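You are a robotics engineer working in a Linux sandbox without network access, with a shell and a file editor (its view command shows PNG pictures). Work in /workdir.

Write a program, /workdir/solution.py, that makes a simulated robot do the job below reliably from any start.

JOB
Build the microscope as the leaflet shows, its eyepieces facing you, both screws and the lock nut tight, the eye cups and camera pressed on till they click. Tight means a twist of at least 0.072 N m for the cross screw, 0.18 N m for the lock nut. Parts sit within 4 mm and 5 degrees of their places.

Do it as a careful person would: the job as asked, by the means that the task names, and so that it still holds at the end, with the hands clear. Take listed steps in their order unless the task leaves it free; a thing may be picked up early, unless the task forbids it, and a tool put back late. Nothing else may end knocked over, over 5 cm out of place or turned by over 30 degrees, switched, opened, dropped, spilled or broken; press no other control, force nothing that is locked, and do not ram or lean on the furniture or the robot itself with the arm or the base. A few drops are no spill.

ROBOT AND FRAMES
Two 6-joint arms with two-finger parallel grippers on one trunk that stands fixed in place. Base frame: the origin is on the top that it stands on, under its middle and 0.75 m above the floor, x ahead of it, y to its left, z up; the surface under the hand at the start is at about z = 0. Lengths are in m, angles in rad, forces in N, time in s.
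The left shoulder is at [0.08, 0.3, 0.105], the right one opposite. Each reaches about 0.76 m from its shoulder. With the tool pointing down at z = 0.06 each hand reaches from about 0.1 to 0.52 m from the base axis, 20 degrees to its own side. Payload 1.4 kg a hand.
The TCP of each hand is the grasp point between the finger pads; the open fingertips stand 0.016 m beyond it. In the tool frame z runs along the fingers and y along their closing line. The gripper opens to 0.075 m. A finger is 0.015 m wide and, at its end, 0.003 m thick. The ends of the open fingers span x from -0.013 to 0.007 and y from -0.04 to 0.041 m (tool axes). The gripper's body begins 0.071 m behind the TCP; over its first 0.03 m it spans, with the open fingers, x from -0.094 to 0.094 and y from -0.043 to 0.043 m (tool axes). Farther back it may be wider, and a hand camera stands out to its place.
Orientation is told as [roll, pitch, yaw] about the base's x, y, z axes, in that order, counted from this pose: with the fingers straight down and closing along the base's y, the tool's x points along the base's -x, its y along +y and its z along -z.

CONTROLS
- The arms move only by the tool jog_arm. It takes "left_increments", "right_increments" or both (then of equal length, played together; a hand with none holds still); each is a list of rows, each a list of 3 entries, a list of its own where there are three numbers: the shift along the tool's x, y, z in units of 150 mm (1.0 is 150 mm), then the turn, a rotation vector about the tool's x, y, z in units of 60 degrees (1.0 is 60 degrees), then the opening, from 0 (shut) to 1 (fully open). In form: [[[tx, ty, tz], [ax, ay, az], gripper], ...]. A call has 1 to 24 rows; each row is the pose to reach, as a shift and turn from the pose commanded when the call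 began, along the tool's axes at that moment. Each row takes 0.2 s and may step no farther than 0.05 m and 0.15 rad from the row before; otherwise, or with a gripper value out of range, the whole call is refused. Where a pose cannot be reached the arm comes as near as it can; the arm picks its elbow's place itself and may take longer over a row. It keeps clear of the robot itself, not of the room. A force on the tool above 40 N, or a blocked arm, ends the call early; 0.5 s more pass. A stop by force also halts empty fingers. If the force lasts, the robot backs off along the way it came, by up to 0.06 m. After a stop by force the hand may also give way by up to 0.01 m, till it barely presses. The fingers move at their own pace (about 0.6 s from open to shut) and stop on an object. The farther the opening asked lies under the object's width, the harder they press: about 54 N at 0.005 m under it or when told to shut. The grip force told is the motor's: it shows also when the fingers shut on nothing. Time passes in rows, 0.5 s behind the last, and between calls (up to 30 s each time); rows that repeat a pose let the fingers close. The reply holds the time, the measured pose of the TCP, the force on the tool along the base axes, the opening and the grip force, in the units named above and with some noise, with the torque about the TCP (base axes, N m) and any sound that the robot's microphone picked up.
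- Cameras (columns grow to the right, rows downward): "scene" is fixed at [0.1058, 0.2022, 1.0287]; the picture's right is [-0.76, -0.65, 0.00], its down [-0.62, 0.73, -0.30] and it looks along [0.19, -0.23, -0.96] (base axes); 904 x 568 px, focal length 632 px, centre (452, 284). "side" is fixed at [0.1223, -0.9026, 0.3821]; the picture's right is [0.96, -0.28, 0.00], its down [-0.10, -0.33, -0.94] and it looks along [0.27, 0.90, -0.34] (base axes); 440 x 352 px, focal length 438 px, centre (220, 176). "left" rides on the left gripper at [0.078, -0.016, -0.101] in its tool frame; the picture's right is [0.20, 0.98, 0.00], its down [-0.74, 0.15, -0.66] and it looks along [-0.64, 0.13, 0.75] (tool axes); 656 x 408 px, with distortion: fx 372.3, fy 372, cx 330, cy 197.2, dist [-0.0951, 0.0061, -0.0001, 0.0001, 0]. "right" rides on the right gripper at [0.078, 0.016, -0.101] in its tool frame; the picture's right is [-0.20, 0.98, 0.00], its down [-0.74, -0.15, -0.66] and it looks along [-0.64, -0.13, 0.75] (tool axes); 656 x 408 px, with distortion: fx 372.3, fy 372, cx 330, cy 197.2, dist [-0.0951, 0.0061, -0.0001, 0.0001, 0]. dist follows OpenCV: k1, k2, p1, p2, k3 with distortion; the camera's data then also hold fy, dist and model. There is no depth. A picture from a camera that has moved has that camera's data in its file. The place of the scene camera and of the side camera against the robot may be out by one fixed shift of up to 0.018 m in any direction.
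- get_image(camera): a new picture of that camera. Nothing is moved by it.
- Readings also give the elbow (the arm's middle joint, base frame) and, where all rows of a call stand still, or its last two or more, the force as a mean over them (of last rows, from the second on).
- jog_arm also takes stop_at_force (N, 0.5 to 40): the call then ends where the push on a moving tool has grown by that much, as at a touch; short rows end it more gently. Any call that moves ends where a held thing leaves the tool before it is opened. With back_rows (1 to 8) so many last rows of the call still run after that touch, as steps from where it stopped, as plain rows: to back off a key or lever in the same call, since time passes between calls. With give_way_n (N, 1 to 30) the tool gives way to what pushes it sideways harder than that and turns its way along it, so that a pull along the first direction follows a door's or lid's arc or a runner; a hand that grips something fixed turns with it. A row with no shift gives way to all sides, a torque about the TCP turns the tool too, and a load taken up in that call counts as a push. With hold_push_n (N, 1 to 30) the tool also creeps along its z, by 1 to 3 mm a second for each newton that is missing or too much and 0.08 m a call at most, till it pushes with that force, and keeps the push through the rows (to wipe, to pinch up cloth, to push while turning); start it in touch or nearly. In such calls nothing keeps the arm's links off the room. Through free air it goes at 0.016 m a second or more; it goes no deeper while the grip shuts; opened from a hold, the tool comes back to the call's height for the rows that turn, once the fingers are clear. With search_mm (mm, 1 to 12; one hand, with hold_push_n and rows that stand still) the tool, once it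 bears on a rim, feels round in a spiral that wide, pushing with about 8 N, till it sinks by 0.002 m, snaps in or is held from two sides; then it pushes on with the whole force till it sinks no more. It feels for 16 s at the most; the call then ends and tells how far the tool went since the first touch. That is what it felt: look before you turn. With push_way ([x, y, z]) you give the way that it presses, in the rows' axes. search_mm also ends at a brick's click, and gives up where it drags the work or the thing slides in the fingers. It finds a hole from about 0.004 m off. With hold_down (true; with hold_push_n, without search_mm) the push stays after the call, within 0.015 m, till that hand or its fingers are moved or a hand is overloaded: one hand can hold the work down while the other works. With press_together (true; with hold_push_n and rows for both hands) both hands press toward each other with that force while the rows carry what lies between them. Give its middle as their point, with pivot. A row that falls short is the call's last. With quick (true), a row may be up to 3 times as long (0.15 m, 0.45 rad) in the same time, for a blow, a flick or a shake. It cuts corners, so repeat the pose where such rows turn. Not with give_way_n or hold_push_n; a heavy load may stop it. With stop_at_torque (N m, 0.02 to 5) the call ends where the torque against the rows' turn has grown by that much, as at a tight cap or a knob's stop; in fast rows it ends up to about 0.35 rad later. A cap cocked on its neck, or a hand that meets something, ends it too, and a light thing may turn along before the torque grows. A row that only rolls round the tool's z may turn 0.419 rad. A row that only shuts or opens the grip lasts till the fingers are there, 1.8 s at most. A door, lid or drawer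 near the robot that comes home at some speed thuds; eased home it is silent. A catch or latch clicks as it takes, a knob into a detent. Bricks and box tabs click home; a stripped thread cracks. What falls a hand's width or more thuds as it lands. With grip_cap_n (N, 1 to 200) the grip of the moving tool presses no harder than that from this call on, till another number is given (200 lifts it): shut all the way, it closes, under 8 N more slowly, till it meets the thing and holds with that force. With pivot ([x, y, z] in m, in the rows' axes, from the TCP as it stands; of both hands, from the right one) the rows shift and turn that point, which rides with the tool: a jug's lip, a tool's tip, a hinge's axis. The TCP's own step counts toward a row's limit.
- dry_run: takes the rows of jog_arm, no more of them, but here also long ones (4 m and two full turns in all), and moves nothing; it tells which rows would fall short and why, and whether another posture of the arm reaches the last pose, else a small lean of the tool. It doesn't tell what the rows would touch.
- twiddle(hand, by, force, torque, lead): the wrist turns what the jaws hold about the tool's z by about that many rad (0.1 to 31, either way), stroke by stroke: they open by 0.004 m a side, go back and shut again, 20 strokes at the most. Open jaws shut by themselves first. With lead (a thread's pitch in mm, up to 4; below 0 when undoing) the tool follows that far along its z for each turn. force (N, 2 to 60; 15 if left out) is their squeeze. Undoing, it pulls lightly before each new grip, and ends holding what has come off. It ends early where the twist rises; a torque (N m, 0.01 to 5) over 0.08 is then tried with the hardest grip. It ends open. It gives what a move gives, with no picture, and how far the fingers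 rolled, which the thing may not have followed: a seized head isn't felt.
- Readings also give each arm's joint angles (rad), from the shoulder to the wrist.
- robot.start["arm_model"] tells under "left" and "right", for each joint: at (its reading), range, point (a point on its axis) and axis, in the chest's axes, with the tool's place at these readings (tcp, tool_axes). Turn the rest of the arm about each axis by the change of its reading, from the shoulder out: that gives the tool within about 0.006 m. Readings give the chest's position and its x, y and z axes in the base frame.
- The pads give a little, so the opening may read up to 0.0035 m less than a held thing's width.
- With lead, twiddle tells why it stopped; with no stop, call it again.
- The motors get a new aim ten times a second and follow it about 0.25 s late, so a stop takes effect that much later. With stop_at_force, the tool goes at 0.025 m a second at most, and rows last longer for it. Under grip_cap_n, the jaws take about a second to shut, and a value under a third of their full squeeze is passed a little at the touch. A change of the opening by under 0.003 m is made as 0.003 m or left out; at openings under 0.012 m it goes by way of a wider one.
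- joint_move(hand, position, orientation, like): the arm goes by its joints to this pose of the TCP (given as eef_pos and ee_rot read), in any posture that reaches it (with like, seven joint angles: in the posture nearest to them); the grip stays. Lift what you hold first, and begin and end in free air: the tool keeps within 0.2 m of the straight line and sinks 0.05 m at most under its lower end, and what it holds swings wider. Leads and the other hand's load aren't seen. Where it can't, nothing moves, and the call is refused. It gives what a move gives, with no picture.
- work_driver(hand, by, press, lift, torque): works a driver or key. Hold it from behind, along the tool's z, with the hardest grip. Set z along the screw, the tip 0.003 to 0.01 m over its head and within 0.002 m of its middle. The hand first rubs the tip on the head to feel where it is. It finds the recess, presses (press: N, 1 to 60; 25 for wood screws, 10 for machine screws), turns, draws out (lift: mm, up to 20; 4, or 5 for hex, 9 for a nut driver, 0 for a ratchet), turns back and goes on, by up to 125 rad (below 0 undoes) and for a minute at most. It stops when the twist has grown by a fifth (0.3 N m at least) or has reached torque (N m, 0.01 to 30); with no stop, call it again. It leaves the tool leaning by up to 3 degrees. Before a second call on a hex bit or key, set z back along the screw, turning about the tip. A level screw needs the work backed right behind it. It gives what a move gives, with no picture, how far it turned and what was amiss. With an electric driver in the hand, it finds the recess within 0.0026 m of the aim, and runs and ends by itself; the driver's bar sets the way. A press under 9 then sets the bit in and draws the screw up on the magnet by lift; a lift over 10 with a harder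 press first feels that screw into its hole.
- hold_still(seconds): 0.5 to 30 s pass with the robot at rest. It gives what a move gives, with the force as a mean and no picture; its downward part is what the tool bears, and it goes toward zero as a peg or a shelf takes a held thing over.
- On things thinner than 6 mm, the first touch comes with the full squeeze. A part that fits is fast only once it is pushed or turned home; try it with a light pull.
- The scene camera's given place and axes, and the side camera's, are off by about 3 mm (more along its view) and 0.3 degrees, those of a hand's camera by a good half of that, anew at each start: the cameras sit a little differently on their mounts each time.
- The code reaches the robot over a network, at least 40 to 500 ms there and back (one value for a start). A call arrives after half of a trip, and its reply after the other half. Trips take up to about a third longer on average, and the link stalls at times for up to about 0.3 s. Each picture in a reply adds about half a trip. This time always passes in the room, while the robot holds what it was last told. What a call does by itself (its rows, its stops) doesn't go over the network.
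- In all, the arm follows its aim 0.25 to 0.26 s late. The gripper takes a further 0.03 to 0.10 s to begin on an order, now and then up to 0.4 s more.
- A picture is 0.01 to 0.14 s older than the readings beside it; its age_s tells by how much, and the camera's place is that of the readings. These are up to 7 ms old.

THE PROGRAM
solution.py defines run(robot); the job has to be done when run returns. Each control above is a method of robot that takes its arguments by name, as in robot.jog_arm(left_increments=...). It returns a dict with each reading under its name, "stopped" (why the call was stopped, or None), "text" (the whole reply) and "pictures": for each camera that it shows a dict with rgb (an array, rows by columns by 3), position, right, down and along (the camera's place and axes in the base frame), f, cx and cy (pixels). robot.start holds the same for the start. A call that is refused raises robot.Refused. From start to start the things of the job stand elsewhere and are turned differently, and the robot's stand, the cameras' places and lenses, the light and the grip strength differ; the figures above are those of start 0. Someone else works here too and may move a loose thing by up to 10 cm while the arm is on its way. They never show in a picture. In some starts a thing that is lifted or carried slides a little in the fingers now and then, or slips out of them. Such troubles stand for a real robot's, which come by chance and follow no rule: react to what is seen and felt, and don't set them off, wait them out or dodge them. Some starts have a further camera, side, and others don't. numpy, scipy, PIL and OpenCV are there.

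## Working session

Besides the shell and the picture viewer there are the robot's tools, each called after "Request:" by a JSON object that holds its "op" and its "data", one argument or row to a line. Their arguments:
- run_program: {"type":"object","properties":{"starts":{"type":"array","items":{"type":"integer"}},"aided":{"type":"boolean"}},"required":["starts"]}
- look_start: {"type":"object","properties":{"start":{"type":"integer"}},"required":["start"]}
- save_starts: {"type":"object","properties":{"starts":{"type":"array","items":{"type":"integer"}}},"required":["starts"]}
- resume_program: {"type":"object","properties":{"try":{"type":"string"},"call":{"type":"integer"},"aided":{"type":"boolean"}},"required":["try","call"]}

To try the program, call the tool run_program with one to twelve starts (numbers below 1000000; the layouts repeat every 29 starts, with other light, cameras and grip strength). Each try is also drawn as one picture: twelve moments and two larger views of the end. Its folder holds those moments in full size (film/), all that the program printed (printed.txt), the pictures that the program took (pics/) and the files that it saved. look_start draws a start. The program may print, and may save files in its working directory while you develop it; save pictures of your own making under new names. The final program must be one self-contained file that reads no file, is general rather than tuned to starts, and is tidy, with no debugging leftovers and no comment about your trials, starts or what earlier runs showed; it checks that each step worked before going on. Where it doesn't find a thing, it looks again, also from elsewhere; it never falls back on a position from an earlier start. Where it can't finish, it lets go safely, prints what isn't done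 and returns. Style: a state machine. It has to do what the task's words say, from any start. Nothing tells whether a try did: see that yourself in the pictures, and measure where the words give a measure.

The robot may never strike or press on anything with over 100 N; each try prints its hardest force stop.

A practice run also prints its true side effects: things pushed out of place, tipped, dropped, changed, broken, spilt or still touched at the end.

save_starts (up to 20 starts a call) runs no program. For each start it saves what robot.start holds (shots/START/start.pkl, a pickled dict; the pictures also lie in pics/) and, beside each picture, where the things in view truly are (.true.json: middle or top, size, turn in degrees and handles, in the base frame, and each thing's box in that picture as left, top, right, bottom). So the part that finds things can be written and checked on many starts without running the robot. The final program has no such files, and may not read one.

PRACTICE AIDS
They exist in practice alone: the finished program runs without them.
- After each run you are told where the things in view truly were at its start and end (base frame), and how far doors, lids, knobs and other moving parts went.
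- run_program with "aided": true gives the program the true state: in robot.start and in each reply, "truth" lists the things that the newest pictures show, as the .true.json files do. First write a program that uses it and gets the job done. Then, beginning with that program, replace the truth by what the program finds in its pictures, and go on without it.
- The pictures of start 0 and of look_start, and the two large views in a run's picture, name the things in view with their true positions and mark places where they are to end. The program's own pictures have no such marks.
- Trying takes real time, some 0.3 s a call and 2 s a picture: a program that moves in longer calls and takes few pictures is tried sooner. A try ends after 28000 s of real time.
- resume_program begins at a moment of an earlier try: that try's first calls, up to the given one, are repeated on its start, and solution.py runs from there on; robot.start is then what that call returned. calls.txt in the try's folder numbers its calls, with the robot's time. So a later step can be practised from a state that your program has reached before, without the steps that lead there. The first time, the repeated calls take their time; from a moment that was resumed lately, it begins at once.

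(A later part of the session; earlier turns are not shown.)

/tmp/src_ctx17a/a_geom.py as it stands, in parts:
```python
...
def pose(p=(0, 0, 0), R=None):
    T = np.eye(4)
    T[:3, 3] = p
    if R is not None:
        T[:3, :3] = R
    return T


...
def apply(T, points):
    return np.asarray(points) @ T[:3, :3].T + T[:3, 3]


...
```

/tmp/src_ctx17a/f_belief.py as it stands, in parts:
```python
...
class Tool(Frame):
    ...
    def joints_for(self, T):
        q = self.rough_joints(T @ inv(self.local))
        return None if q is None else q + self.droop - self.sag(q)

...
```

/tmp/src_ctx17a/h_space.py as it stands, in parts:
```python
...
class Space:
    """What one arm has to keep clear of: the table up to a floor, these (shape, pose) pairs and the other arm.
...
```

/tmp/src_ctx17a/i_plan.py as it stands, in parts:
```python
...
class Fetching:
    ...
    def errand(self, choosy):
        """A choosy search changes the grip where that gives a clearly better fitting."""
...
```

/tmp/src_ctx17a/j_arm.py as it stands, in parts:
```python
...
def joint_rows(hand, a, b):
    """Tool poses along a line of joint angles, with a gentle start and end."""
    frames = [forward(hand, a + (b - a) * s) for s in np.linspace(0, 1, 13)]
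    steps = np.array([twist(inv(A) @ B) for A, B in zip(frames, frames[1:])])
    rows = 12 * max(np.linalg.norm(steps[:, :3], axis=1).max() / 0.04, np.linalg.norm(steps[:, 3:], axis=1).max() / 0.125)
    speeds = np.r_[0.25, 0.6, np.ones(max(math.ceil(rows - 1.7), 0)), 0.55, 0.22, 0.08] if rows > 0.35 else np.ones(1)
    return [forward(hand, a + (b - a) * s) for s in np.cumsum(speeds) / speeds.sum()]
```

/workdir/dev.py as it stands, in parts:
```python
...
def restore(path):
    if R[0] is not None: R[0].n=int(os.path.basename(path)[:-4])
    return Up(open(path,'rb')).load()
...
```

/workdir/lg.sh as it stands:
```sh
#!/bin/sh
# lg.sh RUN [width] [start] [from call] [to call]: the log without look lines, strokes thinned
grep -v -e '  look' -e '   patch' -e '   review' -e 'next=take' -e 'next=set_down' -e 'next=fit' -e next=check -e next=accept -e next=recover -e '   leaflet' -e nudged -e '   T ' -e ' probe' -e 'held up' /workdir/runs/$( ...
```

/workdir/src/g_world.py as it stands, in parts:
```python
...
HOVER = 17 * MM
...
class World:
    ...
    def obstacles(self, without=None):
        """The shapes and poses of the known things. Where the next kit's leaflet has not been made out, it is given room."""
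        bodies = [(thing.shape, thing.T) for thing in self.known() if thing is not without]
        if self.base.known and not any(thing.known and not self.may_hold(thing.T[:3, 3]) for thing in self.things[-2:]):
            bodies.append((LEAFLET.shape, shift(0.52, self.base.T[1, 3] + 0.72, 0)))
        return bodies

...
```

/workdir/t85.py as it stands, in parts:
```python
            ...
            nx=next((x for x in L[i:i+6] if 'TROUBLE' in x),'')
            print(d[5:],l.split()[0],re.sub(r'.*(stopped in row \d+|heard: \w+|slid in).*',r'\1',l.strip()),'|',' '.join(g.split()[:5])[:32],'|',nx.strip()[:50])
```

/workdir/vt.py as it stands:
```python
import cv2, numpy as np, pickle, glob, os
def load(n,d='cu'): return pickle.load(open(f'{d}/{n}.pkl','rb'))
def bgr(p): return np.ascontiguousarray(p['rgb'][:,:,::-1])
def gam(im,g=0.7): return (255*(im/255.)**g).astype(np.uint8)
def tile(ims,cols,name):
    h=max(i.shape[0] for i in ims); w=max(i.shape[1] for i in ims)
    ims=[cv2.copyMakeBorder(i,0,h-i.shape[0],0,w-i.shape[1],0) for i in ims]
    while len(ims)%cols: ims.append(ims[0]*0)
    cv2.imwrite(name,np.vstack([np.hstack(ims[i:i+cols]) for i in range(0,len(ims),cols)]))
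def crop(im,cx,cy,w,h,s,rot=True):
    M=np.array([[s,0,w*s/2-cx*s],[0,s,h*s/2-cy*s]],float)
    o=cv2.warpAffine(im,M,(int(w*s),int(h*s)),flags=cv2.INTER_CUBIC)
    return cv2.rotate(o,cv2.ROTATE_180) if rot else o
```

View /workdir/v/a.png

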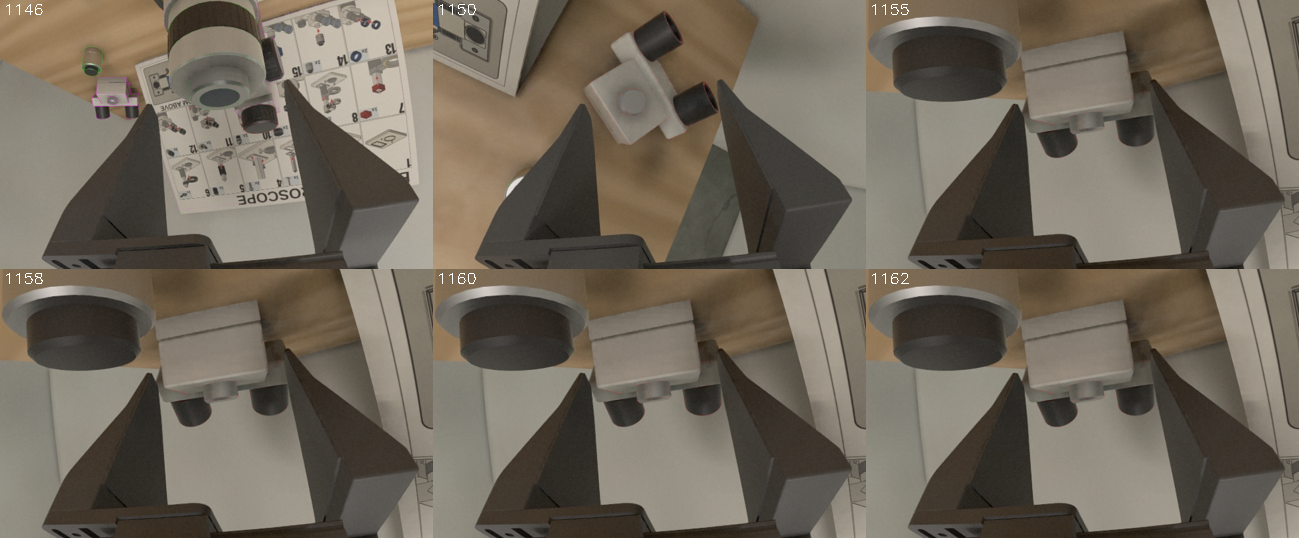

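```bash
cd /workdir && cat src/h_space.py; grep -E "^ *(1158|1159|1160)\b" runs/082_start1033/calls.txt | cut -c1-300
```

```text
from h_find import *
# ---------------------------------------------------------------------------------------------
# Keeping clear of things, and paths round them.

FAR, AMPLE, ROOMY = 0.03, 0.024, 0.014
OPEN_HAND = {hand: hand_balls(hand, 75 * MM) for hand in HANDS}
PARK = {"right": np.array([-1.2, -0.3, 1.6, 1.0, 0, 0]), "left": np.array([1.2, -0.3, 1.6, 1.0, 0, 0])}


class Space:
    """What one arm has to keep clear of: the table up to a floor, these (shape, pose) pairs and the other arm.

    The robot keeps clear of itself in any case, so the room that it asks for may be reckoned with some lenience."""

    def __init__(self, world, hand, bodies, parked=False, floor=0.0, lenience=0.0):
        self.tool, other = world.tools[hand], world.tools[OTHER[hand]]
        self.table, self.floor, self.rng, self.lenience = world.table, floor, world.rng, lenience
        frames = other.frames(PARK[other.hand] if parked else other.q)
        self.other = np.vstack([arm_balls(frames), [*apply(frames[5], (-0.02, 0, -0.07)), 0.11]])
        self.bodies = [(shape, inv(T)) for shape, T in [*bodies, *ROBOT]]
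        self.centres = np.array([apply(inv(back), shape.centre) for shape, back in self.bodies])
        self.radii = np.array([shape.radius for shape, _ in self.bodies])

    def distances(self, balls, count=None):
        """How far each ball is from the first count bodies, up to FAR."""
        P, r = balls[:, :3], balls[:, 3]
        d = np.minimum(self.table.distances(P) - r, FAR)
        middle = (P.min(0) + P.max(0)) / 2
        reach = (np.linalg.norm(P - middle, axis=1) + r).max() + FAR
        for k in np.flatnonzero((np.linalg.norm(self.centres - middle, axis=1) < self.radii + reach)[:count]):
            shape, back = self.bodies[k]
            outside = np.maximum(np.abs(apply(back, P) - shape.centre) - (shape.high - shape.centre), 0)
            j = np.flatnonzero(np.sqrt((outside * outside).sum(1)) - r < d)
            if len(j):
                d[j] = np.minimum(d[j], shape.distance(apply(back, P[j])) - r[j])
        for *centre, radius in self.other[np.linalg.norm(self.other[:, :3] - middle, axis=1) < self.other[:, 3] + reach]:
            d = np.minimum(d, np.linalg.norm(P - centre, axis=1) - r - radius - 0.01)
        return d

    def from_feet(self, q, place):
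        """The robot keeps its hand out of a zone round each arm's foot. It goes by its readings and reckons with open fingers."""
        foot = ROOT["left" if place[1] > 0 else "right"] * (1, 1, 0)
        if norm(place - foot) > 0.32:
            return FAR
        balls = moved(forward(self.tool.hand, q), OPEN_HAND[self.tool.hand])
        return (FOOT_ZONE.distance(balls[:, :3] - foot) - balls[:, 3]).min()

    def from_pole(self, q, arm):
        """The arm keeps off the pole, both where it is and where it reads, and it doesn't reach round behind it."""
        if norm(arm[-2, :2]) < 0.16:
            arm = np.vstack([arm, arm_balls(links(self.tool.hand, q))[2:]])
        inward = q[0] if self.tool.hand == "right" else -q[0]
        return min((np.hypot(arm[2:, 0], arm[2:, 1]) - arm[2:, 3]).min() - POLE.outer[0], 0.2 * (2.1 - inward))

    def gaps(self, q, opening, load=None, T=None):
        """The clearance of the fingers with their load, that of the rest of the arm, and the height over the floor."""
        frames = self.tool.frames(q)
        balls = hand_balls(self.tool.hand, opening)
        if load is not None:
            balls = np.vstack([np.c_[load, np.zeros(len(load))], balls])
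        T = frames[5] if T is None else T
        balls = moved(T, balls)
        d, n = self.distances(balls), len(PALM[self.tool.hand])
        arm = arm_balls(frames)
        hand = moved(frames[5], PALM[self.tool.hand][-7:])
        own = np.linalg.norm(hand[:, None, :3] - arm[:8, :3], axis=2) - hand[:, 3:] - arm[:8, 3] + 0.01
        stretch = frames[0][:3, 0] @ (frames[4][:3, 3] - frames[0][:3, 3]) - 0.04
        robot = min(own.min(), self.from_pole(q, arm) + self.lenience, self.from_feet(q, T[:3, 3])) + self.lenience
        body = min(d[-n:].min(), self.distances(arm[2:], -len(ROBOT)).min(), stretch, robot)
        return d[:-n].min(), body, (balls[:, 2] - balls[:, 3]).min() - self.floor

    def roomier(self, q, opening, load):
        """Joint angles close by at which the arm has more room, and the fingers no less."""
        least = min(self.gaps(q, opening, load)[0], ROOMY)
        options = [(self.gaps(p, opening, load), p) for p in q + self.rng.normal(0, 0.04, (100, 6)) if joint_room(p) > 0]
        return max(options, key=lambda option: (option[0][0] >= least, option[0][1]))[1]

    def retreat(self, q, opening, load):
        """Joint steps along the shortest straight way out of a tight place. The tool tilts where a joint is at its end."""
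        T, gaps = forward(self.tool.hand, q), np.array(self.gaps(q, opening, load))
        low, high, found = np.minimum(q, JOINT_LOW + 0.05), np.maximum(q, JOINT_HIGH - 0.05), []
        for way in (-T[:3, 2], unit(UP - T[:3, 2]), UP, unit(-T[:3, 2] * (1, 1, 0))) if gaps[:2].min() < ROOMY else ():
            steps = [q]
            while len(steps) < 15:
                p, X = steps[-1], pose(way * 0.012 * len(steps)) @ T
                for _ in range(3):
                    J, error = joint_motions(self.tool.hand, p), twist(inv(forward(self.tool.hand, p)) @ X)
                    scale = np.array([1, 1, 1, 0.05, 0.05, 0.05])
                    step = np.linalg.lstsq(J * scale[:, None], error * scale, rcond=None)[0]
                    J[:, (p + step < low) | (p + step > high)] = 0
                    p = p + np.linalg.lstsq(J * scale[:, None], error * scale, rcond=None)[0]
                now = np.array(self.gaps(p, opening, load))
                if (now < np.minimum(gaps - 1.5 * MM, ROOMY)).any() or np.abs(p - steps[-1]).max() > 0.15 or joint_room(p) < 0:
                    break
                steps.append(p)
                if now[:2].min() > ROOMY:
                    found.append(steps[1:])
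                    break
        return min(found, key=len, default=[])

    def path(self, start, goal, opening, load=None):
        """Joint waypoints from start to goal, with ample room if that is to be had, or None."""
        for room, attempts in ((AMPLE, 40), (ROOMY, 600)):
            direct = self.route(start, goal, opening, load, room, 0)
            if direct:
                return direct
            first, last = ([q] + self.retreat(q, opening, load) for q in (start, goal))
            middle = self.route(first[-1], last[-1], opening, load, room, attempts)
            if middle:
                return first[1:] + middle + last[-2::-1]
        return None

    def route(self, start, goal, opening, load, room, attempts):
        """Grows random trees from both ends till they meet. The room asked for grows with the distance from the ends."""
        ends = np.array([start, goal])
        tight = np.array([self.gaps(q, opening, load) for q in ends]) - 0.5 * MM

        def free(q):
            away = np.abs(ends - q).max(1, keepdims=True)
            return (self.gaps(q, opening, load) >= np.minimum(tight + 0.04 * away, room).min(0)).all()

        def joined(a, b):
            n = int(np.abs(b - a) @ (0.5, 0.5, 0.4, 0.25, 0.2, 0.13) / 0.012) + 1
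            return all(free(a + (b - a) * (k + 1) / n) for k in sorted(range(n), key=lambda k: -((k + 1) & -(k + 1))))

        if joined(start, goal):
            return [goal]
        rng, trees = self.rng, ([(start, None)], [(goal, None)])
        for attempt in range(attempts):
            side = attempt % 2
            here, there = (tree[rng.integers(len(tree))][0] for tree in (trees[side], trees[1 - side]))
            aim = here + (there - here) * rng.uniform(0, 0.7)
            aim = aim + rng.normal((0, -0.15, -0.1, -0.1, 0, 0), 0.08 + attempt / 400)
            aim, tips = np.clip(aim, JOINT_LOW + 0.08, JOINT_HIGH - 0.08), []
            for tree in (trees[side], trees[1 - side]):
                node = min(tree, key=lambda node: norm(node[0] - aim))
                if not joined(node[0], aim):
                    break
                tips.append((aim, node))
                tree.append(tips[-1])
            if len(tips) == 2:
                first, second = (chain(tip) for tip in tips[::1 - 2 * side])
                points = first[::-1] + second[1:]
                kept = [0]
                while kept[-1] < len(points) - 1:
                    i = kept[-1]
                    kept.append(next(j for j in range(len(points) - 1, i, -1) if j == i + 1 or joined(points[i], points[j])))
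                return [points[i] for i in kept[1:]]
        return None


def chain(node):
    return [node[0]] + (chain(node[1]) if node[1] else [])
1158 2051.0 s jog_arm
1159 2055.2 s jog_arm
1160 2056.5 s jog_arm
```

```bash
cd /workdir && ls runs/082_start1033/ck | sort -n | awk '$1+0>1140 && $1+0<1170' | tr '\n' ' '; cat > t100.py <<'E'
from dev import *
job=restore('/workdir/runs/082_start1033/ck/1158.pkl'); w=job.world; arm=job.hands.arms['right']; th=arm.held; st=job.errand.goal
q=arm.joints_for(pose(UP*HOVER)@st.T@inv(th.local))
sp=Space(w,'right',w.obstacles(th)); load=apply(th.local,th.kind.skin)
path=sp.path(arm.tool.q,q,arm.tool.width,load)
np.set_printoptions(precision=3,suppress=True)
print(len(path)); k=0
for a,b in zip([arm.tool.q]+path,path):
    for T in joint_rows('right',a,b):
        k+=1; print(k,apply(T@th.local,th.shape.centre),end=' | ')
    print()
E
python3 t100.py; grep -n "may_hold" -A8 src/g_world.py | head -30
```

```text
1143.pkl 1144.pkl 1158.pkl 1159.pkl 4
1 [ 0.572 -0.683  0.047] | 
2 [ 0.575 -0.684  0.055] | 3 [ 0.582 -0.685  0.077] | 4 [ 0.594 -0.685  0.113] | 5 [ 0.603 -0.684  0.151] | 6 [ 0.61  -0.68   0.189] | 7 [ 0.615 -0.675  0.229] | 8 [ 0.617 -0.669  0.268] | 9 [ 0.617 -0.665  0.29 ] | 10 [ 0.617 -0.663  0.299] | 11 [ 0.617 -0.662  0.302] | 
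12 [ 0.616 -0.657  0.307] | 13 [ 0.612 -0.646  0.319] | 14 [ 0.604 -0.627  0.339] | 15 [ 0.595 -0.609  0.358] | 16 [ 0.585 -0.59   0.376] | 17 [ 0.573 -0.573  0.394] | 18 [ 0.56  -0.556  0.41 ] | 19 [ 0.546 -0.539  0.426] | 20 [ 0.53  -0.523  0.441] | 21 [ 0.522 -0.515  0.449] | 22 [ 0.518 -0.512  0.452] | 23 [ 0.517 -0.511  0.453] | 
24 [ 0.521 -0.506  0.445] | 25 [ 0.53  -0.493  0.426] | 26 [ 0.543 -0.471  0.393] | 27 [ 0.552 -0.447  0.362] | 28 [ 0.558 -0.423  0.331] | 29 [ 0.561 -0.398  0.301] | 30 [ 0.561 -0.373  0.272] | 31 [ 0.557 -0.349  0.244] | 32 [ 0.551 -0.326  0.217] | 33 [ 0.542 -0.304  0.192] | 34 [ 0.531 -0.283  0.169] | 35 [ 0.518 -0.264  0.147] | 36 [ 0.503 -0.246  0.127] | 37 [ 0.487 -0.231  0.108] | 38 [ 0.469 -0.217  0.091] | 39 [ 0.452 -0.206  0.077] | 40 [ 0.434 -0.196  0.063] | 41 [ 0.424 -0.191  0.057] | 42 [ 0.42  -0.19   0.054] | 43 [ 0.418 -0.189  0.054] | 
200:    def may_hold(self, place):
201-        """Whether a place is near enough to the base for a part of its kit to lie there."""
202-        return abs(place[1] - self.base.T[1, 3]) < 0.52 if self.base.known else place[1] < 0.45
203-
204-    def obstacles(self, without=None):
205-        """The shapes and poses of the known things. Where the next kit's leaflet has not been made out, it is given room."""
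206-        bodies = [(thing.shape, thing.T) for thing in self.known() if thing is not without]
207:        if self.base.known and not any(thing.known and not self.may_hold(thing.T[:3, 3]) for thing in self.things[-2:]):
208-            bodies.append((LEAFLET.shape, shift(0.52, self.base.T[1, 3] + 0.72, 0)))
209-        return bodies
210-
211-    def screened(self, point, eye):
212-        """Whether a leaflet stands in or near a line of sight."""
213-        line = point + np.outer(np.linspace(0.15, 1, 12), eye - point)
214-        return any(t.shape.distance(apply(inv(t.T), line)).min() < 0.018 for t in self.things[-2:] if t.known)
215-
```

View /workdir/runs/082_start1033/film.png

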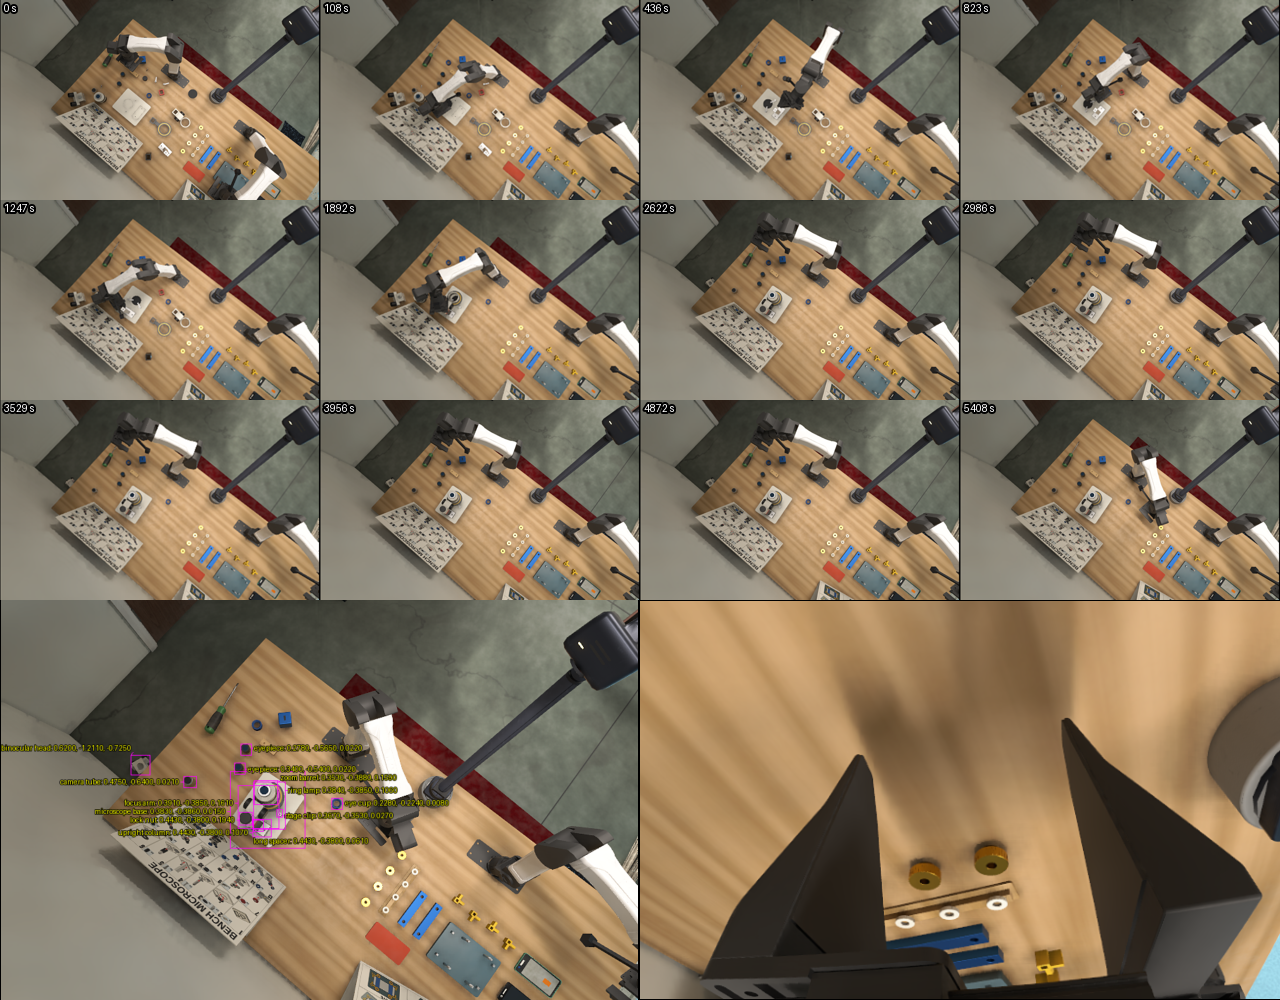

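```bash
cd /workdir && grep -l "thud" runs/0[5-8]*/log.txt | while read f; do d=$(dirname $f); echo "$(basename $d): $(grep -m2 -A2 thud $f | grep -e thud -e TROUBLE | cut -c1-75 | tr '\n' ' ' | sed 's/stopped in //; s/the held thing left.*[0-9] TROUBLE/ /; s/   */ /g') => $(tail -c 200 $d/printed.txt 2>/dev/null| tail -2 | head -1 | cut -c1-50)"; done | cut -c1-230; ls runs | wc -l
```

```text
052_start1: 1320 ! heard: thud, thud, thud, thud  => Stopped because no camera tube is found.
055_start3: 512 ! heard: thud  => ring lamp, the short spacer, the focus arm, the lo
055_start4: 1284 ! heard: thud  => ring lamp, the short spacer, the focus arm, the lo
057_start23: 1452 ! heard: thud 2380 ! heard: thud, thud  => Stopped because no eyepiece is found.
057_start4: 1050 ! heard: thud  => Stopped because no eyepiece is found.
065_start45: 1215 ! heard: thud 1320 ! heard: thud, thud 1321 ! heard: thud  => Stopped because the right arm finds no free path.
066_start45: 1223 ! heard: thud  => Not done: the click of the left eye cup.
070_start1: 42 ! heard: thud, thud, thud, thud  => 
078_start58: 222 ! heard: thud / row 18 (left hand): the column is not in its place  => The microscope is built.
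082_start1033: 1159 ! heard: thud / row 12 (right hand): the binocular head is not in its place 1160 ! heard: thud  => 
192
```

```bash
cd /workdir && ./lg.sh 82 190 1032 100 440 | grep -v -e next= -e " load " -e " grip " -e " put " | head -60
```

```text
127 errand stage disc stage disc True r c0.9 l0 w60 h-6 z18 r c1.1 l0 w60 h-67 z18 b0.4 [0.336 -0.488]
156 hover [-2.7 -0.1 5.4|-0.0 4.2 -0.2] [0.2 0.4 0.2|0.2 0.2 0.5] [0.6 -1 0.4]
158 dipped [0.6 0.8 2.4|0.0 4.7 -0.1] [2.6 -2.3 3.5]
162 result 0.7465 148 [-1.2 -1.0 2.0|1.5 -1.0 -0.0] [0.3 0.2 0.5|0.8 0.7 0.1]
164   sought stage disc 0.2223 0.9374 [0.9 1.0 -2.1|-1.5 0.6 0.0]
164 result 0.9521 90.18 [-0.6 0.0 0.0|-0.1 -0.3 -0.0] [1.1 0.3 0.3|0.4 0.4 0.1]
164 errand left clip stage clip True r c0.5 l10 w12 h96^ z20 r c1.2 l10 w12 h63^ z20 b0.7 [0.359 -0.443]
179   sought stage clip 0.5147 0.698 [-0.1 -0.0 0.3|-1.9 0.6 -0.5]
187 hover [0.2 0.2 13.8|-0.1 0.3 0.1] [0.4 0.3 0.6|0.9 0.4 0.4] [-0.9 -0.3 -2.8]
189 seen [0.1 -0.6 -5.0|0.1 0.3 0.4] [-0.5 0.7 0.8] 8.25
191 seen [-0.0 -0.3 -10.3|0.0 0.1 0.0] [0.7 -3.7 6.2] 2.5
196 result 0.8636 82.89 [-0.0 0.2 0.3|-0.3 0.5 -0.3] [0.4 0.3 0.9|0.9 0.6 0.5]
196 errand right clip stage clip True r c0.5 l0 w12 h95 z20 r c1.4 l0 w12 h-144 z20 b0.9 [0.359 -0.535]
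216 hover [-0.2 0.2 13.3|-0.0 0.0 0.1] [0.3 0.2 0.3|0.4 0.5 0.3] [1.6 -1.2 -0.6]
218 seen [0.4 -0.1 -5.3|0.3 0.5 0.5] [1.4 -2.1 1.2] 8.25
220 seen [0.1 -0.7 -10.8|0.4 0.7 0.3] [-0.5 0.2 1.6] 2.5
225 result 0.732 97.25 [0.3 -0.2 0.2|-0.4 0.5 -0.4] [0.5 0.3 0.6|1.0 1.4 0.5]
225 errand staging eye cup ('zoom barrel', 'r c0.3 l45 w58 h-45 z82', 'r c0.3 l45 w58 h-60 z82', array([ 0.28, -0.78]))
245 errand staging eye cup ('binocular head', 'r c3.0 l39 w28 h-59 z47', 'r c2.9 l39 w28 h-59 z47', array([ 0.2 , -0.72]))
270 errand staging camera ('camera', 'r c2.1 l61 w40 h-20 z47', 'r c0.8 l61 w40 h-30 z47', array([ 0.33, -0.64]))
297 errand staging eye cup ('eye cup', 'r c1.3 l0 w0 h-19 z20', 'r c1.3 l0 w0 h-19 z20', array([ 0.63, -0.75]))
321 errand staging eye cup ('eye cup', 'r c0.6 l45 w34 h-55 z22', 'r c0.9 l45 w34 h-130 z22', array([ 0.18, -0.5 ]))
337 TROUBLE the hand does not come to the eye cup
337 errand staging eye cup ('eye cup', 'r c0.6 l0 w0 h-30 z7', 'r c0.6 l0 w0 h-30 z7', array([ 0.59, -0.74]))
345    rests eye cup 1.361 1.503 [1 -4.18e-08 -1.29e-05] [1 -7.53e-05 0.000108]
345 TROUBLE the eye cup has moved
345 errand staging eye cup ('eye cup', 'r c0.6 l45 w34 h-40 z21', 'r c1.7 l45 w34 h-130 z21', array([ 0.18, -0.5 ]))
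362 TROUBLE the eye cup is not in its place
367 errand staging eye cup ('eye cup', 'r c0.6 l0 w0 h-27 z9', 'r c0.6 l0 w0 h-27 z9', array([ 0.61, -0.74]))
371    rests eye cup -0.2272 0 [1 7.32e-08 1.19e-05] [0 0 1]
371 TROUBLE the eye cup has moved
371 errand staging eye cup ('eye cup', 'r c0.9 l45 w34 h-75 z19', 'r c0.9 l45 w34 h0 z19', array([ 0.18, -0.5 ]))
374    rests eye cup 1.438 1.438 [2.33e-05 3.06e-06 1] [2.33e-05 3.06e-06 1]
395 errand staging eye cup ('eye cup', 'r c0.8 l0 w0 h-22 z25', 'r c0.8 l0 w0 h-22 z25', array([ 0.6 , -0.74]))
399    rests eye cup -0.4291 0 [2.19e-08 -9.19e-09 1] [0 0 1]
403    rests eye cup 0.5314 1.459 [0 0 1] [1 0.000568 0.000772]
403 TROUBLE the eye cup has moved
403 errand staging eye cup ('eye cup', 'r c0.6 l0 w0 h-27 z9', 'r c0.6 l0 w0 h-27 z9', array([ 0.61, -0.74]))
407    rests eye cup -0.03061 0 [1 4.44e-08 -2.34e-06] [0 0 1]
407 TROUBLE the eye cup has moved
407 errand staging eye cup ('eye cup', 'r c0.8 l0 w0 h-22 z24', 'r c0.8 l0 w0 h-22 z24', array([ 0.6 , -0.74]))
409    rests eye cup -0.6706 0 [0 0 1] [0 0 1]
413    rests eye cup 0.4102 1.528 [0 0 1] [1 -0.000438 -0.000411]
413 TROUBLE the eye cup has moved
413 errand staging eye cup ('eye cup', 'r c0.6 l0 w0 h-27 z9', 'r c0.6 l0 w0 h-27 z9', array([ 0.61, -0.74]))
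417    rests eye cup -0.173 0 [1 1.44e-07 5.45e-06] [0 0 1]
417 TROUBLE the eye cup has moved
417 errand staging eye cup ('eye cup', 'r c0.8 l0 w0 h-22 z24', 'r c0.8 l0 w0 h-22 z24', array([ 0.6 , -0.74]))
419    rests eye cup -0.5848 0 [0 0 1] [0 0 1]
423    rests eye cup 0.4588 1.448 [0 0 1] [1 0.000156 0.000355]
423 TROUBLE the eye cup has moved
423 errand staging eye cup ('eye cup', 'r c0.6 l0 w0 h-27 z9', 'r c0.6 l0 w0 h-27 z9', array([ 0.61, -0.74]))
427    rests eye cup -0.2256 0 [1 5.58e-08 5.66e-06] [0 0 1]
427 TROUBLE the eye cup has moved
427 errand staging eye cup ('eye cup', 'r c0.8 l0 w0 h-22 z24', 'r c0.8 l0 w0 h-22 z24', array([ 0.6 , -0.74]))
430    rests eye cup -0.6452 0 [0 0 1] [0 0 1]
434    rests eye cup 0.4686 1.483 [0 0 1] [1 -8.24e-05 3e-05]
434 TROUBLE the eye cup has moved
434 errand staging eye cup ('eye cup', 'r c0.6 l0 w0 h-27 z9', 'r c0.6 l0 w0 h-27 z9', array([ 0.61, -0.74]))
438    rests eye cup -0.01235 0 [1 1.1e-07 4.06e-06] [0 0 1]
```

```bash
cd /workdir && python3 ov.py 82_1032 300 305 320 333 345 356 367 374 399 403 407 409 -s 0.5 2>&1 | tail -12 | cut -c1-100
```

```text
300 barre:340/0.86 eyepi:74/0.87 camer:72/0.81 base:19/0.94 cup:48/0.94 clip:50/0.87 head:14/0.86
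305 
320 
333 cup:147/0.80
345 cup:169/0.58
356 cup:143/0.81 cup:116/0.91
367 eyepi:53/0.66
374 cup:170/0.72
399 cup:95/0.20
403 cup:118/0.32
407 cup:74/0.58
409 cup:63/0.17
```

View /workdir/v/a.png

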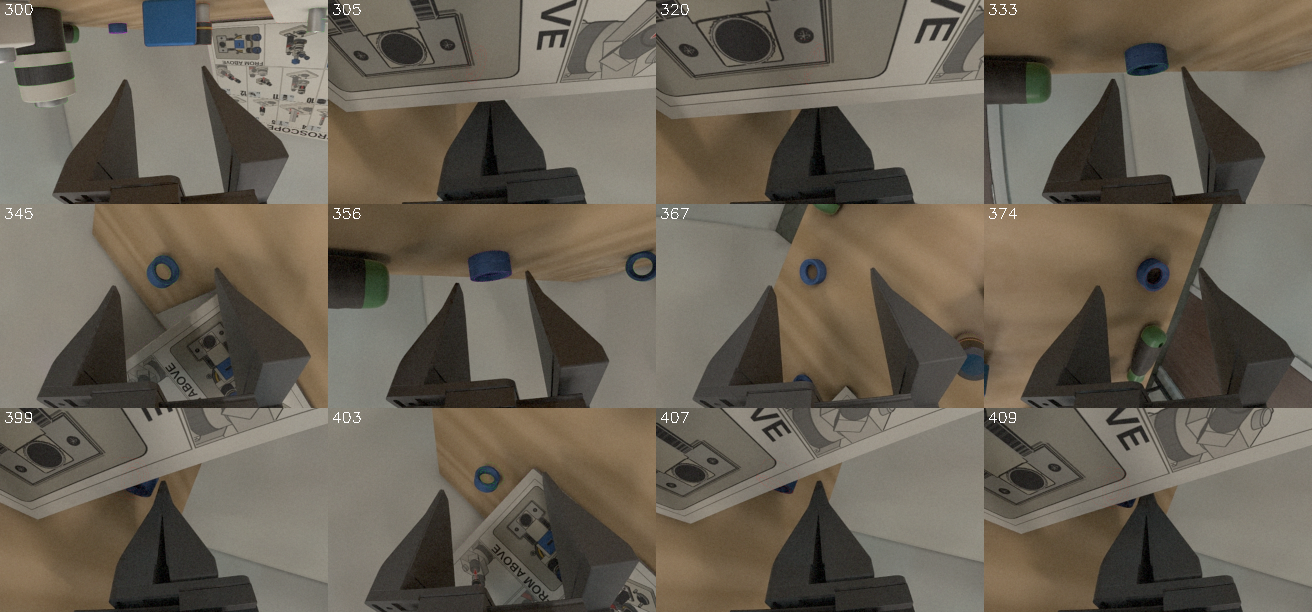

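```bash
cd /workdir && awk '$1>=297 && $1<=407' runs/082_start1032/log.txt | grep -v -e next= -e patch | cut -c1-140 | grep -v -e " load " | sed -n '1,44p'; python3 ov.py 82_1032 333 345 399 403 -s 1 2>&1 | tail -1 | cut -c1-100
```

```text
297   look barre:340/0.86 eyepi:74/0.87 camer:72/0.81 base:19/0.94 cup:48/0.94 clip:50/0.87 head:14/0.86
297 errand staging eye cup ('eye cup', 'r c1.3 l0 w0 h-19 z20', 'r c1.3 l0 w0 h-19 z20', array([ 0.63, -0.75]))
301   look cup:120/0.79
305   look 
308   look 
314    held up [-0.653 0.367 -2.24]
321   look cup:64/0.85
321 errand staging eye cup ('eye cup', 'r c0.6 l45 w34 h-55 z22', 'r c0.9 l45 w34 h-130 z22', array([ 0.18, -0.5 ]))
323   look cup:168/0.72
326   look cup:155/0.79 cup:20/0.80
329   look cup:147/0.80
331    held up [-0.416 1.36 -3.23]
335    held up [-1.03 0.682 -2.52]
337 TROUBLE the hand does not come to the eye cup
337 errand staging eye cup ('eye cup', 'r c0.6 l0 w0 h-30 z7', 'r c0.6 l0 w0 h-30 z7', array([ 0.59, -0.74]))
341   look cup:32/0.15
345   look cup:169/0.58
345    rests eye cup 1.361 1.503 [1 -4.18e-08 -1.29e-05] [1 -7.53e-05 0.000108]
345 TROUBLE the eye cup has moved
345 errand staging eye cup ('eye cup', 'r c0.6 l45 w34 h-40 z21', 'r c1.7 l45 w34 h-130 z21', array([ 0.18, -0.5 ]))
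347   nudged eyepiece 0.3267 0.6937 [0.8 0.7 0.0|0.0 0.0 -0.0]
347   look cup:170/0.73 cup:19/0.58 eyepi:17/0.69 barre:12/0.04
351   look cup:151/0.77 cup:134/0.85
354   look cup:143/0.81 cup:116/0.91
359    held up [-0.187 -0.744 2.05]
361 grip eye cup 0.0312 [-1.0 -0.1 0.6|0.0 -0.2 -0.1]
362 TROUBLE the eye cup is not in its place
367   look eyepi:53/0.66
367 errand staging eye cup ('eye cup', 'r c0.6 l0 w0 h-27 z9', 'r c0.6 l0 w0 h-27 z9', array([ 0.61, -0.74]))
371   look cup:65/0.49
371    rests eye cup -0.2272 0 [1 7.32e-08 1.19e-05] [0 0 1]
371 TROUBLE the eye cup has moved
371 errand staging eye cup ('eye cup', 'r c0.9 l45 w34 h-75 z19', 'r c0.9 l45 w34 h0 z19', array([ 0.18, -0.5 ]))
374   look cup:170/0.72
374    rests eye cup 1.438 1.438 [2.33e-05 3.06e-06 1] [2.33e-05 3.06e-06 1]
377   look cup:149/0.76
380   look cup:143/0.81
382    held up [-0.199 1.04 -2.55]
386 grip eye cup 0.0312 [0.7 -0.2 -0.0|0.1 0.1 0.1]
390   look base:100/0.89 lamp:176/0.92 block:162/0.87 colum:128/0.69 barre:124/0.87 cup:89/0.87 camer:84/0.78 tube:63/0.78 space:55/0.97 eye
391 put eye cup [-1.0 0.1 -0.9|0.2 0.2 0.1]
395   nudged screw 0.6522 0.8353 [0.1 -0.9 0.7|0.9 -0.0 -0.1]
395   look base:153/0.89 lamp:176/0.91 barre:166/0.89 cup:149/0.79 colum:133/0.71 block:131/0.89 tube:123/0.80 camer:60/0.82 space:52/0.95 h
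395 errand staging eye cup ('eye cup', 'r c0.8 l0 w0 h-22 z25', 'r c0.8 l0 w0 h-22 z25', array([ 0.6 , -0.74]))
403 cup:118/0.32
```

View /workdir/v/a.png

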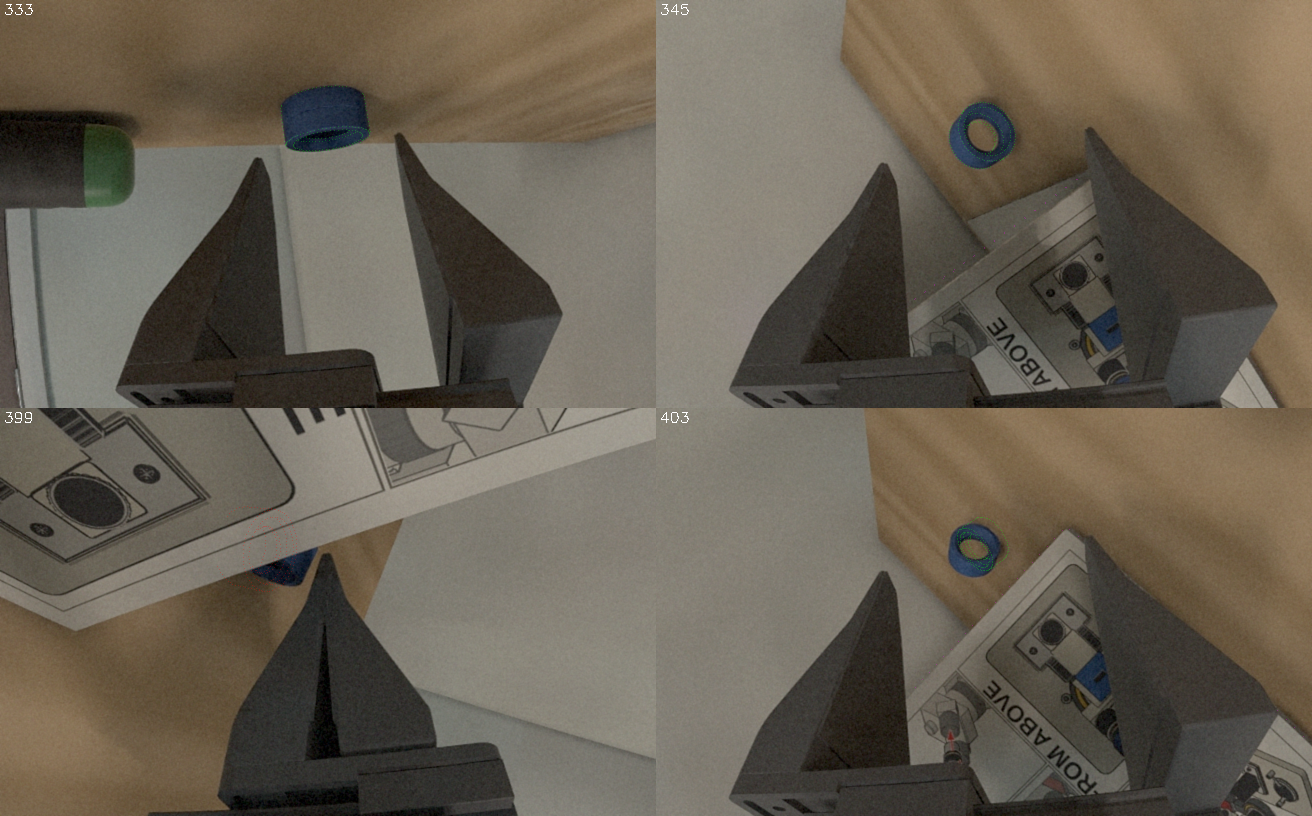

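```bash
cd /workdir && sed -n '/^class HookPlanner/,$p' src/i_plan.py; sed -n '/def review(/,/def run(/p' src/h_find.py | head -50
```

```text
class HookPlanner(Planner):
    """Plans for a ring that lies too far out for any grip: the shut fingertips bear on it and draw it toward the arm.

    They go to its far edge if they can. Drawn by its near edge it may tumble, which brings it nearer too."""

    def all_picks(self):
        skin, middle = apply(self.thing.T, self.kind.skin), apply(self.thing.T, self.kind.shape.centre)
        top = skin[skin[:, 2] > skin[:, 2].max() - 2 * MM] - middle * (1, 1, 0)
        for far in (True, False) if self.kind is CUP else ():
            stances = []
            for hand, turn in itertools.product(HANDS, np.arange(-30, 31, 2.5)):
                heading = shift(*middle[:2], top[:, 2].max()) @ rz(math.atan2(*(middle - ROOT[hand])[1::-1]) + turn * DEG)
                tip = heading @ (shift((top @ heading[:3, 0]).max() + 2 * MM, 0, 0.5 * MM) if far else mm(-2, 0, -4))
                pull = max([-0.05 * (heading @ rz(veer * DEG))[:3, 0] for veer in (0, -25, 25)], key=self.gain)
                if all(self.has_room(pose(pull * s) @ self.thing.T, 3 * MM) for s in (0.5, 1.1)):
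                    stances += [self.hook(hand, tip, lean, roll, pull) for lean in (52, 56, 60, 62) for roll in (90, -90, 75, -75)]
            if any(stances):
                return cheapest(stances)
        return []

    def hook(self, hand, tip, lean, roll, pull):
        T, tool, way = self.thing.T, tip @ ry(-lean * DEG) @ DOWN @ rz(roll * DEG) @ pose(-FINGERTIP), unit(UP - 0.6 * tip[:3, 0])
        poses = [pose(pull * s + way * back) @ tool for s, back in ((0, 0.03), (0, 0), (0.25, 0), (0.5, 0), (1, 0), (1, 0.03))]
        cost = sum(self.strain(hand, X) for X in poses[:2])
        if cost < math.inf:
            cost += self.crowding(hand, poses, 0.0)
        return Stance(hand, T, self.grips[0].shifted(inv(T) @ tool, width=0.0, pull=pull), way, 0.03, 0.0, poses, cost) if cost < math.inf else None

    def gain(self, pull):
        """How near to an arm and how far from the other things a pull brings the ring."""
        place = self.thing.T[:3, 3] + pull + UP * 0.02
        room = min(shape.distance(apply(inv(T), place[None]))[0] for shape, T in self.others)
        return min(room, 0.07) - min(norm(place - root) for root in ROOT.values())

    def transfer(self, picks, spots, grips=None):
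        return next((Errand(self.thing, pick, pick, False) for pick in picks), None)


class Errand:
    """A thing to pick up, and the stance in which it is fitted or else set down."""

    def __init__(self, thing, pick, goal, fits, cost=0.0):
        self.thing, self.pick, self.goal, self.fits, self.cost = thing, pick, goal, fits, pick.cost + goal.cost + cost


class Fetching:
    """Chooses the next errand for a step: the fitting itself, a change of grip, or clearing something away."""

    def __init__(self, world, step, carrier):
        self.world, self.step, self.seat = world, step, carrier.T @ step.seat
        self.loose = world.movable()
        self.planners = [Planner(world, thing) for thing in self.loose if thing.kind is step.kind]

    def fittings(self, planner):
        return cheapest(s for hand in HANDS for s in planner.fittings(hand, self.seat, self.step, table_grips(planner.kind)))

    def direct(self, planner, fittings):
        goals = {(s.hand, s.grip): s for s in fittings}
        return cheapest(Errand(planner.thing, pick, goals[hand, pick.grip], True) for hand in HANDS
                        for pick in planner.picks(hand, planner.thing.T, [s.grip for s in fittings if s.hand == hand], 6, planner.thing.rise))

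    def regrip(self, planner, onward):
        spots = planner.spots((planner.thing.T[:3, 3] + self.world.base.T[:3, 3]) / 2)
        return cheapest([planner.transfer(planner.all_picks, spots, {hand: [s.grip for s in onward if s.hand == hand] for hand in HANDS})])

    def errand(self, choosy):
        """A choosy search changes the grip where that gives a clearly better fitting."""
        fittings = [self.fittings(planner) for planner in self.planners]
        if not any(fittings):
            return clearing(self.world, self.fittings(Planner(self.world, self.planners[0].thing, self.loose)))
        for slack in (0.6, math.inf) if choosy else (math.inf,):
            for way in (self.direct, self.regrip):
                found = cheapest(errand for planner, options in zip(self.planners, fittings) if options
                                 for errand in way(planner, [s for s in options if s.cost < options[0].cost + slack]))
                if found:
                    return found[0]
        return next(filter(None, (rescue(self.world, planner.thing) for planner in self.planners)), None)


def stays_in_reach(world, thing):
    """Whether a hand will still get at a thing when the microscope has been built up to it."""
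    planner = Planner(world, thing, world.movable(), world.coming(thing.kind))
    return any(planner.picks(hand, thing.T, planner.grips, 1) for hand in HANDS)


def rescue(world, thing):
    """An errand that brings a thing from an awkward place to an easier one, or that makes room for doing so.

    The best place is one where the right hand can take it from straight above. What can't be stood up at once is first laid on its side."""
    upright = {"right": [grip for grip in sound_grips(thing.kind) if (thing.kind.rests[0] @ grip.T)[2, 2] < -0.98], "left": []}
    sides = [(Planner, k) for k, rest in enumerate(thing.rests) if k and abs(rest[2, 2]) < 0.9]
    for method, rest in [(Planner, 0), *sides, (TightPlanner, 0), (HookPlanner, 0)]:
        planner = method(world, thing, rest=rest)
        spots = [p for p in planner.spots((thing.T[:3, 3] + EASY_PLACE) / 2) if norm(p - thing.T[:3, 3]) > 0.05]
        errand = (not rest and planner.transfer(planner.all_picks, spots, upright) or planner.transfer(planner.all_picks, spots)
                  or clearing(world, method(world, thing, world.movable(), rest=rest).all_picks, [thing]))
        if errand:
            return errand
    return None


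def turning_stance(world, thing, angle):
    """A stance from which a part can be turned in its seat: at the part itself, or at an eye cup on it."""
    riders = [t for t in world.built() if t.parent is thing]
    later = Planner(world, thing, riders)
    for handle in [t for t in riders if t.kind is CUP] + [thing]:
        for stance in Planner(world, handle).in_place():
            stance = stance.against(thing)
            poses = [thing.T @ rz(angle * s) @ inv(thing.T) @ X for s in (0.5, 1.1) for X in stance.poses[-4::3]]
            if (handle is thing or abs(stance.grip.T[0, 1]) > 0.8) and later.allows(stance, poses):
                return stance
    return None


def clearing(world, stances, kept=(), depth=2):
    """An errand that takes a part out of the way of one of these stances."""
    options = []
    for stance in stances:
        tool = world.tools[stance.hand]
        balls = np.vstack([tool.balls(tool.rough_joints(T), stance.opening) for T in stance.poses])
        things = [t for t in world.movable() if t not in kept and touches(t, balls, BODY_GAP)]
        if things:
            options.append((len(things) + 0.5 * stance.cost, things, balls))
    for _, things, balls in sorted(options, key=lambda option: option[0])[:4]:
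        errand = removal(world, things, balls, kept, depth)
        if errand:
            return errand
    return None


def touches(thing, balls, gap):
    return (thing.shape.distance(apply(inv(thing.T), balls[:, :3])) - balls[:, 3]).min() < gap


def removal(world, things, balls, kept=(), depth=2):
    """An errand that moves one of these things to where it is clear of the balls, or that makes room for doing so."""
    for thing in things:
        planner, size = Planner(world, thing), thing.shape.radius + 0.02
        low = np.vstack([balls[balls[:, 2] - balls[:, 3] < thing.shape.high[2] + 0.02][::5], (*world.base.T[:3, 3], 0.15)])
        spots = [p for p in planner.spots(thing.T[:3, 3]) if (np.linalg.norm(low[:, :2] - p[:2], axis=1) - low[:, 3]).min() > size]
        errand = planner.transfer(planner.all_picks, spots)
        if errand:
            return errand
    for thing in things if depth else ():
        errand = clearing(world, Planner(world, thing, world.movable()).all_picks, [*kept, thing], depth - 1)
        if errand:
            return errand
    return None
    def review(self, thing):
        """Checks that a loose thing is what it was taken for, and that it lies the right way round."""
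        self.explain(thing)
        uv = self.picture.project(apply(self.back @ thing.T, thing.kind.skin))
        if self.open[self.outline(thing.shape, thing.T, 3)].mean() > (0.99 if thing.kind is SCREW else 0.7):
            worth = self.view.quality[thing] + self.match(thing.kind, thing.T)
            best, T = self.best_turn(thing.kind, thing.T, worth + 0.05)
            note("   review", thing.kind.name, worth, best)
            if best < SURE and self.has_rival(uv.mean(0), best) or best < (1.2 if thing.kind is SCREW else 1.1):
                self.world.doubt_in(thing)
            elif best > worth + 0.05:
                self.adopt(thing, T, best)
            thing.grain, thing.worth = min(thing.grain, self.grain(thing)), max(thing.worth, worth)
        self.explain()

    def best_rest(self, kind, T, worth):
        """The best of a pose and of the other ways in which a fallen part may lie there."""
        middle, axis = apply(T, kind.shape.centre), T[:3, 2] if abs(T[2, 2]) < 0.9 else T[:3, 0]
        for rest in kind.rests:
            yaws = range(0, 360, 90) if kind.has_heading(rest) else (0,)
            for X in (kind.laid(rest, middle, math.atan2(axis[1], axis[0]) + yaw * DEG) for yaw in yaws):
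                other, X = self.confirm(kind, X, 3 * MM, 6)
                worth, T = max((worth, T), (other, X), key=lambda option: option[0])
        return worth, T

    def review_rest(self, thing):
        """Checks which way up a fallen part lies."""
        self.explain(thing)
        worth = self.view.quality[thing] + self.match(thing.kind, thing.T) + 0.05
        best, T = self.best_rest(thing.kind, thing.T, worth)
        note("   rests", thing.kind.name, worth, best, thing.T[2, :3], T[2, :3])
        if best > worth:
            self.adopt(thing, T, best)

    def has_rival(self, middle, worth):
        """Whether the patch at a place in the picture is taken for one of the missing things, which matches it better."""
        patches = [patch for patch in self.patches() if norm(patch[0] - middle) < 0.7 * patch[1]]
        return any(self.identify(*patch, worth + 0.15) for patch in patches[:1])

    def run(self, thorough=False):
```

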